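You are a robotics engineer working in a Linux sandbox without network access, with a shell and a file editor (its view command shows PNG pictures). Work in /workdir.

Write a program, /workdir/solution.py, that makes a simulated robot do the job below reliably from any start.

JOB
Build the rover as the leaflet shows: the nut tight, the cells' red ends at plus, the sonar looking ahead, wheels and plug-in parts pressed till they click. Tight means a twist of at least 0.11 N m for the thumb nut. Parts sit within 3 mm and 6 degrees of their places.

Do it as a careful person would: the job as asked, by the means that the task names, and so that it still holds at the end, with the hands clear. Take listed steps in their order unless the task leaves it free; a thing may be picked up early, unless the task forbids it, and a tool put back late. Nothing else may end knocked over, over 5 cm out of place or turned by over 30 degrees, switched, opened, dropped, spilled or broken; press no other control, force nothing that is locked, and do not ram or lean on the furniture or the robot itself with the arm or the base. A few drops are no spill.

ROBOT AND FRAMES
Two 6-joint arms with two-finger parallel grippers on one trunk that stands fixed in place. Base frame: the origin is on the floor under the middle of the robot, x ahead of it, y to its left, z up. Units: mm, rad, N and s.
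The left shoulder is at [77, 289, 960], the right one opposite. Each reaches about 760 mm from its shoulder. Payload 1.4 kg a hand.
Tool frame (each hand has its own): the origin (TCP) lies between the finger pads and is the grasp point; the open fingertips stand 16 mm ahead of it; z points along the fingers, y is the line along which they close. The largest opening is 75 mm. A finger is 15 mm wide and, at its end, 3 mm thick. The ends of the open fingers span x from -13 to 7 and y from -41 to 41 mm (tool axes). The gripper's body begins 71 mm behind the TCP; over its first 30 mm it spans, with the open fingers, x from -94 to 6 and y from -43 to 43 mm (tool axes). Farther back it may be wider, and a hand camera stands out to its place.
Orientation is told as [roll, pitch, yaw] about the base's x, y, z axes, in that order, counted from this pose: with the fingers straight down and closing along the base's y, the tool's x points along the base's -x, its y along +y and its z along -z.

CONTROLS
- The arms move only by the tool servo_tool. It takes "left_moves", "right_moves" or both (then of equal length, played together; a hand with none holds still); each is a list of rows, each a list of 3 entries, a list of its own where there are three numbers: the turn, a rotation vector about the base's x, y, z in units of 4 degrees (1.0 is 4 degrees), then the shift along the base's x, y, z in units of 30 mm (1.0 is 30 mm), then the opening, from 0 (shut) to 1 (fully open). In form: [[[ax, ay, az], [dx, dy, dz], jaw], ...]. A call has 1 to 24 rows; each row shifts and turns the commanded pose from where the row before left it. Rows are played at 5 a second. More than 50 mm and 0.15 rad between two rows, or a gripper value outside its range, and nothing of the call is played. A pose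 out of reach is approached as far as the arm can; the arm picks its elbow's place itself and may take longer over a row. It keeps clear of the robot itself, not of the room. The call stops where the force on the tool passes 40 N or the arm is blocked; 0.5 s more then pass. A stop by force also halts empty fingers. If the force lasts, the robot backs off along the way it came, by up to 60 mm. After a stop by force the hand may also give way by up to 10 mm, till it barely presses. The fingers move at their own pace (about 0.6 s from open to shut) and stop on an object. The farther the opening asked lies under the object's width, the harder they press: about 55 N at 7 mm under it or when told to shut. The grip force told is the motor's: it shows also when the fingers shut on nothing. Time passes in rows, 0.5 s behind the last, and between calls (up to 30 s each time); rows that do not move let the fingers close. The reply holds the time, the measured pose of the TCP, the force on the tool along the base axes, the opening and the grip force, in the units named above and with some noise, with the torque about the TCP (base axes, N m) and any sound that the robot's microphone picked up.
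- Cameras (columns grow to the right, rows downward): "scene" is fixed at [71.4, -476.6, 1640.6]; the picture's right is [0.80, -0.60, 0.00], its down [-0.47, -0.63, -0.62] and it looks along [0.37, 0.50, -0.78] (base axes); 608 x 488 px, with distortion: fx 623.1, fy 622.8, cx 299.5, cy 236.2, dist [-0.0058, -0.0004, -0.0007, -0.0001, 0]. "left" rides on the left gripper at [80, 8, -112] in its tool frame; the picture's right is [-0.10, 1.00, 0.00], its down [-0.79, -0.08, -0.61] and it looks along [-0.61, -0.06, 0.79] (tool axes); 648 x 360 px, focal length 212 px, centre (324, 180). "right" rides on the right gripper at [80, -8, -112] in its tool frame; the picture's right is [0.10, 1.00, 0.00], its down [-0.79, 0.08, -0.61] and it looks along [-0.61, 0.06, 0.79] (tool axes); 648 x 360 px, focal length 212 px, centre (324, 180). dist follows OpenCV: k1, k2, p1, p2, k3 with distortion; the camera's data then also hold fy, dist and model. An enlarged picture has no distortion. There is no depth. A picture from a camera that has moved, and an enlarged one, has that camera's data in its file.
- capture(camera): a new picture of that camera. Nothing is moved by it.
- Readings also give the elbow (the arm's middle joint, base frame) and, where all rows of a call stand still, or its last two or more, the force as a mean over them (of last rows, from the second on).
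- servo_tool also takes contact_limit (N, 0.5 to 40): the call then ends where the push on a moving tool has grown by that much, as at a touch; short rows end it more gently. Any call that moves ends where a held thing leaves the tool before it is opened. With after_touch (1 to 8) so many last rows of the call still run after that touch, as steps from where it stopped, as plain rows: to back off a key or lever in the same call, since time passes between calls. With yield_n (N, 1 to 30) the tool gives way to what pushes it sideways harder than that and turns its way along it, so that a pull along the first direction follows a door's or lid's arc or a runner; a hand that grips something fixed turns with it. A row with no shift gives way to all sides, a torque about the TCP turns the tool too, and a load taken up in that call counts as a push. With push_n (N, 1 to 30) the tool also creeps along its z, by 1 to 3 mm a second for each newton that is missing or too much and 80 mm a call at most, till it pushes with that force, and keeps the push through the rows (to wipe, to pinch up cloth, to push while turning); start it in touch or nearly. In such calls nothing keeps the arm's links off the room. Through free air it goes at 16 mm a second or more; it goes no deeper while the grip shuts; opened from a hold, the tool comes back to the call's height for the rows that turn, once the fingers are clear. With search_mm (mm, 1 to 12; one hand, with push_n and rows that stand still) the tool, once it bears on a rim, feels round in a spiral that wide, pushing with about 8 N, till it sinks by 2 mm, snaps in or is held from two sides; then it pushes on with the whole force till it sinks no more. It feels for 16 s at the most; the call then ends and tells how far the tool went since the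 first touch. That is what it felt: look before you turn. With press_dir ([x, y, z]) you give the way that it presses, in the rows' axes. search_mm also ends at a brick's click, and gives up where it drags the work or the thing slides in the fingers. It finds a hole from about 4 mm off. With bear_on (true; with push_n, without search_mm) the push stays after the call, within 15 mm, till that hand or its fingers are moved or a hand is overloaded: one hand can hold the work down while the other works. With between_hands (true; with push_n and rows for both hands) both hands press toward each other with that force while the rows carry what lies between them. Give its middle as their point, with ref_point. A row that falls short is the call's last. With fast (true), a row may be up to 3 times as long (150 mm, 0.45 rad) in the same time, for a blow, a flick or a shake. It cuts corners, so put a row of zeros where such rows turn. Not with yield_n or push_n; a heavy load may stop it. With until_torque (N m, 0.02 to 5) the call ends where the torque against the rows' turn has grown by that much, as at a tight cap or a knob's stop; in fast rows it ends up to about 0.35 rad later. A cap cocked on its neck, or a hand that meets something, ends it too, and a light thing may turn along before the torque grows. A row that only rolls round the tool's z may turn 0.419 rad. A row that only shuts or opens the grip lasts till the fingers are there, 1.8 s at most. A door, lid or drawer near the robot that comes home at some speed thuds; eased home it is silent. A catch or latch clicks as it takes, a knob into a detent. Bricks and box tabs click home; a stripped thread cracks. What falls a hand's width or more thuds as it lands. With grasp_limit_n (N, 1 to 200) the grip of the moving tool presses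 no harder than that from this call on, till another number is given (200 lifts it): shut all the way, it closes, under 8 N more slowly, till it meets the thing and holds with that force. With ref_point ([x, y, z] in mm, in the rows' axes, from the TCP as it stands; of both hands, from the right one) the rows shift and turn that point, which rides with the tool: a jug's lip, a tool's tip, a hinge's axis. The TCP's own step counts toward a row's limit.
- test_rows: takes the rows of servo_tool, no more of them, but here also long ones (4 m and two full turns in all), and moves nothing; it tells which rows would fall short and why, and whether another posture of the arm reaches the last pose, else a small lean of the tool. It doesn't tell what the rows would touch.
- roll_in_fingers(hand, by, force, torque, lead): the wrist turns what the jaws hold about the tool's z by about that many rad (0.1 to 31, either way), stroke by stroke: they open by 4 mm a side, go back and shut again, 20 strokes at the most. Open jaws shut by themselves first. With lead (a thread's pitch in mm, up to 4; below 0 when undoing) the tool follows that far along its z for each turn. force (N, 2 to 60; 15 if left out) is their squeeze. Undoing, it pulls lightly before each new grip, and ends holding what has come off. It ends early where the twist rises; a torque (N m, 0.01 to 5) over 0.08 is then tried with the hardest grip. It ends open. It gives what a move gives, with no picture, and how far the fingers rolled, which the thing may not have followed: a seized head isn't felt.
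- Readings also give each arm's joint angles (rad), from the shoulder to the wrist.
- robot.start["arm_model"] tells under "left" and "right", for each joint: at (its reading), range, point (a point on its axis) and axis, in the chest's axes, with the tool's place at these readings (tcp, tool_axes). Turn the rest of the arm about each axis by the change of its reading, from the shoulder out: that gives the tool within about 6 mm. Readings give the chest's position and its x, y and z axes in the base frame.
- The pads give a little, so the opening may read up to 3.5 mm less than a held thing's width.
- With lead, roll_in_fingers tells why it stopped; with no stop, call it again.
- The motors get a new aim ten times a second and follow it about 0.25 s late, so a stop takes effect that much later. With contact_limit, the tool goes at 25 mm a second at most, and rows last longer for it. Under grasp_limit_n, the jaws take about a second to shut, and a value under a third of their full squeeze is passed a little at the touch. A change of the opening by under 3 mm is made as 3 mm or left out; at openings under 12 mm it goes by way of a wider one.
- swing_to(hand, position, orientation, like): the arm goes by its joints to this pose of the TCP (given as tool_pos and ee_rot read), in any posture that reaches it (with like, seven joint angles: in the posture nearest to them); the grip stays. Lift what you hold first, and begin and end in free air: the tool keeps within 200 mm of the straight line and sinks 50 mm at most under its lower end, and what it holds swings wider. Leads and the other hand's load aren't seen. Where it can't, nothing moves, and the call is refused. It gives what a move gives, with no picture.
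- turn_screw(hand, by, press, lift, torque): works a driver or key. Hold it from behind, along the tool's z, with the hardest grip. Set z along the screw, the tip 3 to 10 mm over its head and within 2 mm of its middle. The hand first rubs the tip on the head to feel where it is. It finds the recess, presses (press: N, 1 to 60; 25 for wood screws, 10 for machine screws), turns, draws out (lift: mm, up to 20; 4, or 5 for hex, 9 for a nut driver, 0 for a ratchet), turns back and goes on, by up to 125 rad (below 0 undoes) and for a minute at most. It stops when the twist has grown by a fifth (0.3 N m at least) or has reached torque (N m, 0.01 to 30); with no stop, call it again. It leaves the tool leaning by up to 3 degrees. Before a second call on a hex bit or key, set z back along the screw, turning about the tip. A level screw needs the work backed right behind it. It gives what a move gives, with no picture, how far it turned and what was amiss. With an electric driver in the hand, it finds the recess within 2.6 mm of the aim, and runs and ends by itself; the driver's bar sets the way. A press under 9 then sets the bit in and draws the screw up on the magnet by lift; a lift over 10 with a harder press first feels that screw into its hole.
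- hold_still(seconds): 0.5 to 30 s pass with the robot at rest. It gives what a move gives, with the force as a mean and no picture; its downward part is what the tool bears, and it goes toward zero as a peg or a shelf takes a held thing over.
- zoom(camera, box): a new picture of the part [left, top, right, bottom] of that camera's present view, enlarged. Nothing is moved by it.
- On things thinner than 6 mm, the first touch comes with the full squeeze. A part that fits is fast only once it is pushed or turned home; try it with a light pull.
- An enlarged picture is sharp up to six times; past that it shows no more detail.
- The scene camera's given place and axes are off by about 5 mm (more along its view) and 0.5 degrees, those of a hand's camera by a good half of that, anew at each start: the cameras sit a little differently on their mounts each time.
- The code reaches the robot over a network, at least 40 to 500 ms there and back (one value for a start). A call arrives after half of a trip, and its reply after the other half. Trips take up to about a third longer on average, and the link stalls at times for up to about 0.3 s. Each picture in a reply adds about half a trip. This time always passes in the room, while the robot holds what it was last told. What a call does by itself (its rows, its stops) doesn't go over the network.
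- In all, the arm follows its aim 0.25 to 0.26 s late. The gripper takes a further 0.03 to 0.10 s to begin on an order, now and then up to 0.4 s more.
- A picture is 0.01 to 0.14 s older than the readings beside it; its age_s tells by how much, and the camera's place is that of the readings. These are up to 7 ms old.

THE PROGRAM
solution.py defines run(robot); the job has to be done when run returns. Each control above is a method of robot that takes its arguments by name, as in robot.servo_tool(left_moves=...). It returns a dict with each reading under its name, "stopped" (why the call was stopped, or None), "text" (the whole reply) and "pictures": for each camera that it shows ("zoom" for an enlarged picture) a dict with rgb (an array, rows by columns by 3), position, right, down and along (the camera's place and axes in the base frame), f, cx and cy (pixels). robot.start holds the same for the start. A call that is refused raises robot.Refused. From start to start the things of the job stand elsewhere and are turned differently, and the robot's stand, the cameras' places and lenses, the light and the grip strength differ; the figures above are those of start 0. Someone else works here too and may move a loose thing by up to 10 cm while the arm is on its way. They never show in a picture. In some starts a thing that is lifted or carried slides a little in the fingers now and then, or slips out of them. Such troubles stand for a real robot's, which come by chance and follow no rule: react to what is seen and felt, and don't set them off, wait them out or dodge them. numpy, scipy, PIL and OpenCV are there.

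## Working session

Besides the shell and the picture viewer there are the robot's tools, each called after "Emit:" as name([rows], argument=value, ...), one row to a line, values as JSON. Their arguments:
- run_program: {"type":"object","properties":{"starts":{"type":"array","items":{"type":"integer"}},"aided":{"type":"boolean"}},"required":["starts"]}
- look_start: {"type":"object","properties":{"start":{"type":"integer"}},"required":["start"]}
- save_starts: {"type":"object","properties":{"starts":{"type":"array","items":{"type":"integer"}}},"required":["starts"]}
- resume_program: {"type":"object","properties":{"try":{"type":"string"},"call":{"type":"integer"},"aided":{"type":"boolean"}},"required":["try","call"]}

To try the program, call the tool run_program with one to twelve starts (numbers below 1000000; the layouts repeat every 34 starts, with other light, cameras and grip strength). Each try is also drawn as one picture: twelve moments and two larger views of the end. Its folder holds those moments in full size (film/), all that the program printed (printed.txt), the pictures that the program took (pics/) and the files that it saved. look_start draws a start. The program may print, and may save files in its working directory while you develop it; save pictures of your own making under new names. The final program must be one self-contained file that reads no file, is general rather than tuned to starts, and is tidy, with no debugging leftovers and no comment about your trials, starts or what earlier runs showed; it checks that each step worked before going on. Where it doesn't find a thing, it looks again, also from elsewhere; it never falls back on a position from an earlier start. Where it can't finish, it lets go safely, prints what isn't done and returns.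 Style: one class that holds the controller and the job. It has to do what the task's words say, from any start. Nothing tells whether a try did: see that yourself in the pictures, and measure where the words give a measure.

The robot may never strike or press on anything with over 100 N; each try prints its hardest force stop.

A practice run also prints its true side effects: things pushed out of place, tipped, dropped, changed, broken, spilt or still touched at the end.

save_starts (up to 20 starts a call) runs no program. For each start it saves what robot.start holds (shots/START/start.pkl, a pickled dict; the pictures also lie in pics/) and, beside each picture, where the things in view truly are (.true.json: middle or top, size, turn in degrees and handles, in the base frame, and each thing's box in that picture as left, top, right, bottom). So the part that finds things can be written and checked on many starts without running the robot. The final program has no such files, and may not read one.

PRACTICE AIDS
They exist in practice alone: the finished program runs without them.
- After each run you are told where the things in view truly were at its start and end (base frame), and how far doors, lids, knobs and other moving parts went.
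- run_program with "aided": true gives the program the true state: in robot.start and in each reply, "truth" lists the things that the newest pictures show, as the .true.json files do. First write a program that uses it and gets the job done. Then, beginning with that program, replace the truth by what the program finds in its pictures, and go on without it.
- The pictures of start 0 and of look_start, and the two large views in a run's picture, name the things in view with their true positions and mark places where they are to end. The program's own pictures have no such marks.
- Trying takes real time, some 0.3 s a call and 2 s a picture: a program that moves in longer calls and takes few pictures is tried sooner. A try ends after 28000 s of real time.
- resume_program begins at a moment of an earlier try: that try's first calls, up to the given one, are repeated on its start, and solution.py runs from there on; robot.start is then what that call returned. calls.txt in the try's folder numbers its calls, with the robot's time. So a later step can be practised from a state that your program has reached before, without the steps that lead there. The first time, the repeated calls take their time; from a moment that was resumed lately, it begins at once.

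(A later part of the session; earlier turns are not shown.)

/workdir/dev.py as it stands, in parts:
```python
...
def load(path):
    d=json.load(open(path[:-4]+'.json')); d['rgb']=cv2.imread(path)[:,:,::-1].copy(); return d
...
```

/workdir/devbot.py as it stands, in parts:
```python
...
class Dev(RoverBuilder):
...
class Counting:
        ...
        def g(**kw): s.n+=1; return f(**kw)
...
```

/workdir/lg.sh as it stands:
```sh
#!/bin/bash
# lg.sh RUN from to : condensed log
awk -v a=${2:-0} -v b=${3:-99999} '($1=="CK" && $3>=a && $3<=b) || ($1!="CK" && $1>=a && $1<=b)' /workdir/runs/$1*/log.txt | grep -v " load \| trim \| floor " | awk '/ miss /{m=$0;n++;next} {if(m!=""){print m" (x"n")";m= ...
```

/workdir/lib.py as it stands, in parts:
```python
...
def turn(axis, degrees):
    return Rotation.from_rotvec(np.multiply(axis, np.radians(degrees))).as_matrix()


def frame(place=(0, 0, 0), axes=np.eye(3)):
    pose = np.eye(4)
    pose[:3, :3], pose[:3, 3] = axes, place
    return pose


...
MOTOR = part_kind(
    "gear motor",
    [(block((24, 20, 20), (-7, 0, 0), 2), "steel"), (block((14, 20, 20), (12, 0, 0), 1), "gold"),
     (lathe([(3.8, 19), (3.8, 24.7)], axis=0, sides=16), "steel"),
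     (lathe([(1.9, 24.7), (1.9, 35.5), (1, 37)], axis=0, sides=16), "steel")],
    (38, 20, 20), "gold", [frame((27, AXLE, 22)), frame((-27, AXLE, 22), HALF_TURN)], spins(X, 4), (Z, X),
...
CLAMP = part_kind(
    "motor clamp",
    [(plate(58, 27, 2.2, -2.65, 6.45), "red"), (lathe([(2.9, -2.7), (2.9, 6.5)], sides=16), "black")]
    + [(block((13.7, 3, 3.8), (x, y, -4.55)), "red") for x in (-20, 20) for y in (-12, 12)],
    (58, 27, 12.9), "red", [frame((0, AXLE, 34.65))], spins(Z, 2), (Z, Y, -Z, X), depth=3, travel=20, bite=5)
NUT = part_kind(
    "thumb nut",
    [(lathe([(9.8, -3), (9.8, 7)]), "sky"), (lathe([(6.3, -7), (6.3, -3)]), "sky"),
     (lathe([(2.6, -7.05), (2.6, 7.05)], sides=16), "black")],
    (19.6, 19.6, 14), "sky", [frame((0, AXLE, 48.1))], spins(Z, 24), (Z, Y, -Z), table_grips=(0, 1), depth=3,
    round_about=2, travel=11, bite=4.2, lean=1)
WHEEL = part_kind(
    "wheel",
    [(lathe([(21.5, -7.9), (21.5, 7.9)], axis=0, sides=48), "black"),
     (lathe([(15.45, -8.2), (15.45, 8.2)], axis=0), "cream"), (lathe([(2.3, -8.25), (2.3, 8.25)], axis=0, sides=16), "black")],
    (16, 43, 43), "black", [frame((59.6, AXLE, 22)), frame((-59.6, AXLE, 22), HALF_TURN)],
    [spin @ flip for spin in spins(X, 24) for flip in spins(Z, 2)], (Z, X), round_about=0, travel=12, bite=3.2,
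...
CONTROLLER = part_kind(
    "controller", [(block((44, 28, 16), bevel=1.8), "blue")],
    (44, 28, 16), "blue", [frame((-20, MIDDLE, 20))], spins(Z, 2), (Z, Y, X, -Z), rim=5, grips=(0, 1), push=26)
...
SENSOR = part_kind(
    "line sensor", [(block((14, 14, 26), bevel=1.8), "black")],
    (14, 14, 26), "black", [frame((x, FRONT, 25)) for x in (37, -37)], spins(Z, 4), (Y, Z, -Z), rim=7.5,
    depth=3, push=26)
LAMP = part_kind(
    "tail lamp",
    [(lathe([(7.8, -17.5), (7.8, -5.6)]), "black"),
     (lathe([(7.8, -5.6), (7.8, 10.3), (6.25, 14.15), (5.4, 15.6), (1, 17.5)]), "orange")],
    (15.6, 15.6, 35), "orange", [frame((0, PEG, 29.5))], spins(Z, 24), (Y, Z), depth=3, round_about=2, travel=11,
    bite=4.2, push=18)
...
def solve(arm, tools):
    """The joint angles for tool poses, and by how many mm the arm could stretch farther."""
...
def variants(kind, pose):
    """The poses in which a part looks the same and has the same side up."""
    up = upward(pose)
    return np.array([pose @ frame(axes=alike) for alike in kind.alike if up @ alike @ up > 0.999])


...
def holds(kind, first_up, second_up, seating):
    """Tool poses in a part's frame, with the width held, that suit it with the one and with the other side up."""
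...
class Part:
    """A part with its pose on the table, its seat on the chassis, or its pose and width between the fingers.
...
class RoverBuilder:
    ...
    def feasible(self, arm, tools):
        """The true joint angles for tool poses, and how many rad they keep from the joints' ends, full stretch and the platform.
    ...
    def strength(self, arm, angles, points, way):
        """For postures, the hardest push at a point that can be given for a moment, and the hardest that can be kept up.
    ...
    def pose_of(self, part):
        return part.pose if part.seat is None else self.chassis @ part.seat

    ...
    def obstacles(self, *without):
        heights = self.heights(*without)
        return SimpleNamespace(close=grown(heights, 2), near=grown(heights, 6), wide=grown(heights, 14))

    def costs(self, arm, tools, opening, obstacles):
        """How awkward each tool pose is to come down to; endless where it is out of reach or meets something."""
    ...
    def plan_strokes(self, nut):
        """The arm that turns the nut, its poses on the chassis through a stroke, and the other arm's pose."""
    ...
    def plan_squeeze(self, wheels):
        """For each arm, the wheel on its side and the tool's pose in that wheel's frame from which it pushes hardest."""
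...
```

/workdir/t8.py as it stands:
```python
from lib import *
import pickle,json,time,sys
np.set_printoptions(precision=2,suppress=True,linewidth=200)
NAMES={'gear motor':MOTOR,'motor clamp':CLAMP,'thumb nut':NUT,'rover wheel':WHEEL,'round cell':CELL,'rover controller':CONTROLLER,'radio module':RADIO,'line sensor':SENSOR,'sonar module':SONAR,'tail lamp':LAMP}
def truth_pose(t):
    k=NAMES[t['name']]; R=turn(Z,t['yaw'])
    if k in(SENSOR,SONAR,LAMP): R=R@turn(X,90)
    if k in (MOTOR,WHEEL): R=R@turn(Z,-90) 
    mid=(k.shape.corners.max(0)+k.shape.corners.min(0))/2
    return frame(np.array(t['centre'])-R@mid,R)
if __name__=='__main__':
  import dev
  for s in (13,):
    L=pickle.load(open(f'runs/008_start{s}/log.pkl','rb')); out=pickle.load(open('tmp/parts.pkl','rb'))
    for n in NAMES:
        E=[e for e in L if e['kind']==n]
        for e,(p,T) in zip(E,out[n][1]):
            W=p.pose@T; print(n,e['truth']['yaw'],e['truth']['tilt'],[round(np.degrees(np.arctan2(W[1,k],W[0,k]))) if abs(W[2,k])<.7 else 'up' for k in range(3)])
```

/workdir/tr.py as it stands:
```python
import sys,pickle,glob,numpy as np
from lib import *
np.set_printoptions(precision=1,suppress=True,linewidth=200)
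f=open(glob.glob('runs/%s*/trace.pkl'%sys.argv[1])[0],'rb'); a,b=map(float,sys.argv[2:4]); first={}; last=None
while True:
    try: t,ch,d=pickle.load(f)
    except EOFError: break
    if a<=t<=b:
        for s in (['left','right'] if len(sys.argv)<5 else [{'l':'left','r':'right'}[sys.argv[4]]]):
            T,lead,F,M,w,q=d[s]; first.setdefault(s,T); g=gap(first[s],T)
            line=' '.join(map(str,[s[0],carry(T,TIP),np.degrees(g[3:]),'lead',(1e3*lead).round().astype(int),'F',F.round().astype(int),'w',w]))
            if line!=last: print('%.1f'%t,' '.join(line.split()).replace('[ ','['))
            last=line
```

```bash
cd /workdir; ./lg.sh 065_start12 0 130 | head -12; ./lg.sh 065_start12 1020 1092 | tail -22; python3 tr.py 065_start12 1060 1092 | cut -c1-170 | tail -24; cat t14.py; python3 - <<'E'
import json,glob
for s in range(34):
    T={}
    for f in glob.glob('/workdir/shots/%d/pics/*.true.json'%s):
        d=json.load(open(f)); d=d if isinstance(d,list) else d.get('things',d)
        for t in d: T[t['name']]=t
    c=T['rover chassis']; print(s,c['centre'][:2],c['yaw'],end=' | ')
E
```

```text
CK 0 0 find the parts
 61.3 setback the chassis is nowhere to be seen
CK 35 61 find the parts
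1026.7 twist False 6 0.03 19.2 
1034.0 inspect thumb nut 0.91 178 [1.1 0.1 1.3 0.6 0.2 -0.2] loose [1.7 0.2 0.3] sw 0.14 d 154
1044.2 twist False 6 0.03 19.2 
1051.5 inspect thumb nut 0.90 178 [1.1 0.1 1.3 0.2 0.4 -0. ] loose [1.8 0.1 0.2] sw 0.13 d 154
1067.2 twist False 6 0.33 33.6 
1073.9 inspect thumb nut 0.93 180 [0.9 0.2 1.7 0. 0.2 0.3] loose [1.8 0.3 0.6] sw 0.09 d 163
1079.5 halted the arm did not get where it was sent [array([-1.64, 2. , 2.37])]
1085.5 setback the arm did not get where it was sent
1085.5 recover
1088.2 cramped
1088.2 setback the arm would come too near the robot itself
1088.2 recover
1091.2 cramped
1091.2 setback the arm would come too near the robot itself
1091.2 recover
1073.9 l [494.5 72.4 796. ] [-2.1 -1.5 -0.4] lead [4 38 -27 25 7 -16] F [-3 2 0] w 38.1
1073.9 r [307.6 75.4 755.8] [0.5 0.5 0.5] lead [-4 76 44 108 -36 11] F [-2 -1 15] w 0.0
1073.9 l [494.5 72.4 796. ] [-2.1 -1.5 -0.4] lead [4 38 -27 25 7 -16] F [-3 2 0] w 38.1
1073.9 r [307.6 75.4 755.8] [0.5 0.5 0.5] lead [-4 76 44 108 -36 11] F [-2 -1 15] w 0.0
1076.2 l [492.9 73.2 800.8] [-1.7 -0.9 -0.1] lead [4 6 -15 14 7 -9] F [-2 2 0] w 38.1
1076.2 r [307.6 75.4 755.8] [0.5 0.5 0.5] lead [-4 76 44 108 -36 11] F [-2 -1 15] w 0.0
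1077.4 l [492.5 73.5 800.8] [-1.7 -0.8 -0.1] lead [4 6 -15 12 7 -9] F [-1 1 0] w 38.1
1077.4 r [307.6 75.4 755.8] [0.5 0.5 0.5] lead [-4 76 44 108 -36 11] F [-2 0 15] w 0.0
1079.5 l [481.9 71.6 784.6] [0.2 1.5 -4.8] lead [-11 84 -106 66 -23 8] F [-2 2 2] w 38.4
1079.5 r [307.6 75.4 755.8] [0.5 0.5 0.5] lead [-4 76 44 108 -36 11] F [-1 0 15] w 0.0
1081.0 l [478.4 69. 796.3] [-0. 2.5 -5.1] lead [-7 47 15 -30 -11 6] F [1 0 0] w 38.4
1081.0 r [307.6 75.4 755.8] [0.5 0.5 0.5] lead [-4 76 44 108 -36 11] F [-1 0 16] w 0.0
1082.1 l [478.2 70.1 793.6] [0.2 2.4 -5.3] lead [-7 68 -39 2 -15 3] F [1 0 0] w 38.4
1082.1 r [307.6 75.4 755.8] [0.5 0.5 0.5] lead [-4 76 44 108 -36 11] F [-2 -1 15] w 0.0
1083.3 l [477.8 70.5 794.3] [0.2 2.3 -5.5] lead [-7 89 -78 22 -15 -1] F [0 0 -1] w 38.4
1083.3 r [307.6 75.4 755.8] [0.5 0.5 0.5] lead [-4 76 44 108 -36 11] F [-2 0 14] w 0.0
1084.4 l [477.2 70.8 795.2] [0.2 2.5 -5.5] lead [-7 87 -71 14 -15 -1] F [2 0 -1] w 38.4
1084.4 r [307.6 75.4 755.8] [0.5 0.5 0.5] lead [-4 76 44 108 -36 11] F [-1 1 13] w 0.0
1085.5 l [478.6 71.7 795. ] [0.3 2.3 -5.4] lead [-2 -4 6 1 -4 0] F [0 1 0] w 38.4
1085.5 r [307.6 75.4 755.8] [0.5 0.5 0.5] lead [-4 76 44 108 -36 11] F [-2 0 16] w 0.0
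1088.2 l [479.2 71.3 795.7] [0.3 2.2 -5.3] lead [0 -10 23 -12 0 2] F [-1 0 0] w 38.1
1088.2 r [310.6 77.6 759.8] [1.1 -0.1 0.5] lead [2 7 2 5 2 3] F [1 -1 5] w 0.0
1091.2 l [481.1 70.1 797.4] [0.1 1.8 -5.3] lead [0 -4 19 -5 0 0] F [0 2 1] w 38.1
1091.2 r [310.3 77.2 759.6] [1. -0. 0.5] lead [0 0 0 -2 0 0] F [0 0 2] w 0.0
from devbot import *
import pickle,time,sys
class R:
    start=pickle.load(open('shots/0/start.pkl','rb'))
for s in map(int,sys.argv[1:]):
    t0=time.time(); b=Dev(R); from_truth(b,all_truth(s)); b.bare[cells_of(np.array([250,0]))[0]:cells_of(np.array([720,0]))[0],150:650]=True; b.bare&=b.ground<1
    path,W=b.plan_station(); b.keep_clear(path); out=['%d %s %d'%(s,path[-1][:2,3],np.degrees(np.arctan2(path[-1][1,0],path[-1][0,0])))]
    try:
        for p in W: m=b.plan(p,[]); p.pose=m.goal if m else p.pose; out.append('-'+p.kind.name[-4:])
        arm,hold,pp=b.plan_drag(path); out.append('drag %s %d/%d'%(arm.side[0],len(pp),len(path)))
    except Setback as e: out.append(str(e).upper())
    b.chassis=path[-1]; b.keep_clear([b.chassis])
    for k in LEAFLET_ORDER:
        for p in sorted([p for p in b.parts if p.kind is k],key=lambda p:p.pose[0,3]):
            seats=[x for x in k.seats if not any(q.seat is not None and q.kind is k and apart(q.seat,x)[0]<5 for q in b.parts)]; o=k.name[-3:]+':'; t=time.time()
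            if k is WHEEL: seats=[x@frame(axes=turn(X,d)) for x in seats for d in (0,-15,15)]
            try:
                for _ in range(6):
                    m=b.plan(p,seats)
                    if not m: raise Setback()
                    o+=m.arm.side[0]
                    if m.seating:
                        p.seat=min(k.seats,key=lambda l:apart(l,inverse(b.chassis)@m.goal)[0]); o+='%d'%m.hold.tilts[1] if m.hold.tilts[1]>12 else ''
                        if k.push:
                            st=b.strength(m.arm,solve(m.arm,m.goal@m.hold.pose)[0],m.goal[:3,3],-Z)[0]; o+='<%d>'%st if st<35 else ''
                        break
                    p.pose=m.goal; p.floor=0.
            except Setback: o+='FAIL'; p.seat=min(k.seats,key=lambda l:apart(l,seats[0])[0])
            if len(o)>5: out.append(o+('(%.0fs)'%(time.time()-t) if time.time()-t>8 else ''))
        if k is NUT:
            try: b.plan_strokes(p); out.append('[%d %d]'%(b.facts[1],b.facts[3]))
            except Setback: out.append('NOSTROKE')
        if k is WHEEL:
            try: out.append(str([int(b.strength(a,solve(a,b.pose_of(w)@h)[0],b.pose_of(w)[:3,3],-b.pose_of(w)[:3,0])[0]) for a,w,h in b.plan_squeeze([p for p in b.parts if p.kind is k])]))
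            except Setback: out.append('NOSQUEEZE')
    print(*out,'%.0fs'%(time.time()-t0),flush=True)
0 [507.0, 52.0] -86.0 | 1 [449.0, 46.0] -91.0 | 2 [505.0, 75.0] -92.0 | 3 [501.0, 201.0] 81.0 | 4 [442.0, 56.0] -80.0 | 5 [435.0, -28.0] 178.0 | 6 [406.0, -12.0] -91.0 | 7 [432.0, 97.0] -86.0 | 8 [422.0, -41.0] -86.0 | 9 [388.0, -113.0] -90.0 | 10 [391.0, 89.0] -80.0 | 11 [400.0, 99.0] -79.0 | 12 [488.0, 56.0] -95.0 | 13 [383.0, -10.0] -90.0 | 14 [339.0, -85.0] -100.0 | 15 [388.0, 70.0] -87.0 | 16 [364.0, -132.0] -80.0 | 17 [389.0, -5.0] -94.0 | 18 [343.0, -136.0] -83.0 | 19 [388.0, 87.0] -90.0 | 20 [495.0, 9.0] -96.0 | 21 [459.0, -4.0] -111.0 | 22 [392.0, -53.0] -91.0 | 23 [470.0, 80.0] -98.0 | 24 [447.0, 131.0] -98.0 | 25 [434.0, 59.0] -91.0 | 26 [458.0, -83.0] 109.0 | 27 [403.0, -76.0] -88.0 | 28 [403.0, -137.0] -75.0 | 29 [369.0, -121.0] -95.0 | 30 [455.0, -149.0] 88.0 | 31 [448.0, -33.0] 176.0 | 32 [453.0, -16.0] -92.0 | 33 [488.0, -32.0] -104.0 | 
```

```bash
cd /workdir; cat > t47.py <<'E'
from devbot import *
import sys
class R:
    start=pickle.load(open('shots/0/start.pkl','rb'))
b=Dev(R); b.ground[:]=0
def seat_strength(k,seat):
    best=0
    for h in holds(k,Z,Z,True):
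        if h.tilts[1]>13: continue
        for a in b.arms:
            P=variants(k,b.chassis@seat)[:: max(1,len(k.alike)//8)]; c=b.costs(a,P@h.pose,h.width+2,ob); g=np.isfinite(c)
            if g.any(): best=max(best,b.strength(a,solve(a,P[g]@h.pose)[0],P[g,:3,3],-Z)[0].max())
    return best
for hd in map(int,sys.argv[1:]):
  for x in (350,370,390,420,450,480):
    out=[]
    for y in (30,90,150,210,270):
        b.chassis=frame((x,y,740),turn(Z,hd)); b.parts=[Part(k,np.eye(4),seat=s,fast=True) for k in (MOTOR,CLAMP,NUT) for s in k.seats]; nut=b.parts[-1]
        try:
            arm,poses,br=b.plan_strokes(nut); o='%d/%.0f/%.2f'%(b.facts[1],b.facts[2],b.feasible(arm,b.chassis@poses)[1].min())
        except Setback: o='--'
        W=[Part(WHEEL,np.eye(4),seat=s) for s in WHEEL.seats]; b.parts+=W
        try: o+=' w%d'%min(int(b.strength(a,solve(a,b.pose_of(w)@h)[0],b.pose_of(w)[:3,3],-b.pose_of(w)[:3,0])[0]) for a,w,h in b.plan_squeeze(W))
        except Setback: o+=' w--'
        ob=b.obstacles()
        o+=' s%d c%d l%d'%(min(seat_strength(SENSOR,s) for s in SENSOR.seats),seat_strength(CONTROLLER,CONTROLLER.seats[0]),seat_strength(LAMP,LAMP.seats[0]))
        out.append('%-27s'%o)
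    print(hd,x,'|'.join(out),flush=True)
E
export OMP_NUM_THREADS=1; (python3 t47.py -90 > tmp/a.txt &  python3 t47.py 90 > tmp/b.txt; wait); cat tmp/a.txt tmp/b.txt; python3 -c "
from devbot import *
class R:
    start=pickle.load(open('shots/0/start.pkl','rb'))
b=Dev(R); print(b.arms[0].root,b.arms[0].limits.T)"
```

```text
-90 350 16/5/0.42 w39 s43 c43 l30  |16/5/0.56 w39 s43 c43 l32  |16/5/0.64 w39 s43 c43 l35  |7/6/0.50 w35 s43 c43 l36   |7/8/0.72 w35 s42 c43 l37   
-90 370 16/5/0.31 w37 s42 c42 l29  |16/4/0.49 w37 s43 c43 l31  |16/5/0.58 w37 s43 c43 l33  |7/6/0.48 w36 s43 c43 l34   |7/6/0.68 w35 s43 c43 l35   
-90 390 7/6/0.15 w35 s40 c41 l28   |16/4/0.41 w35 s43 c43 l30  |16/4/0.52 w35 s43 c43 l31  |16/4/0.58 w35 s43 c43 l33  |7/5/0.62 w33 s43 c43 l33   
-90 420 -- w32 s38 c38 l0          |7/5/0.30 w32 s42 c43 l28   |16/3/0.39 w32 s43 c43 l30  |16/3/0.47 w32 s43 c43 l31  |16/3/0.50 w32 s43 c43 l31  
-90 450 -- w30 s36 c36 l0          |-- w30 s39 c40 l27         |7/5/0.25 w30 s43 c43 l28   |16/3/0.27 w30 s43 c43 l29  |16/3/0.36 w30 s43 c43 l29  
-90 480 -- w28 s34 c34 l0          |-- w28 s37 c37 l0          |-- w28 s41 c40 l0          |-- w28 s43 c42 l0          |7/6/0.16 w-- s43 c42 l27   
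90 350 10/7/0.19 w40 s29 c32 l43  |10/6/0.19 w37 s31 c35 l43  |10/5/0.19 w31 s34 c38 l43  |7/6/0.19 w29 s36 c40 l43   |7/6/0.27 w28 s37 c42 l43   
90 370 10/7/0.23 w39 s28 c30 l43  |16/4/0.26 w39 s30 c33 l43  |16/5/0.26 w32 s32 c36 l43  |16/5/0.26 w30 s34 c38 l43  |7/6/0.37 w29 s35 c39 l43   
90 390 16/5/0.44 w43 s27 c29 l42  |16/4/0.44 w38 s29 c32 l43  |16/4/0.44 w33 s31 c34 l43  |16/5/0.44 w31 s32 c36 l43  |10/6/0.36 w29 s33 c37 l43  
90 420 16/5/0.62 w43 s0 c28 l40   |16/4/0.73 w40 s27 c30 l43  |16/5/0.73 w35 s29 c32 l43  |7/6/0.51 w32 s30 c33 l43   |10/7/0.36 w30 s31 c34 l43  
90 450 10/6/0.42 w41 s0 c0 l38    |16/5/0.66 w42 s26 c28 l43  |16/6/0.74 w37 s27 c30 l43  |7/6/0.52 w33 s28 c31 l43   |7/7/0.53 w31 s29 c32 l43   
90 480 10/6/0.45 w40 s0 c0 l36    |16/6/0.58 w40 s0 c27 l40   |16/6/0.67 w38 s0 c28 l43   |7/7/0.36 w35 s0 c29 l43    |10/8/0.53 w32 s27 c30 l43  
[ 60.  300.1 960. ] [[-3.02 -1.54 -0.21 -1.3  -1.54 -2.06]
 [ 2.58  2.06  2.81  1.78  1.54  2.06]]
```

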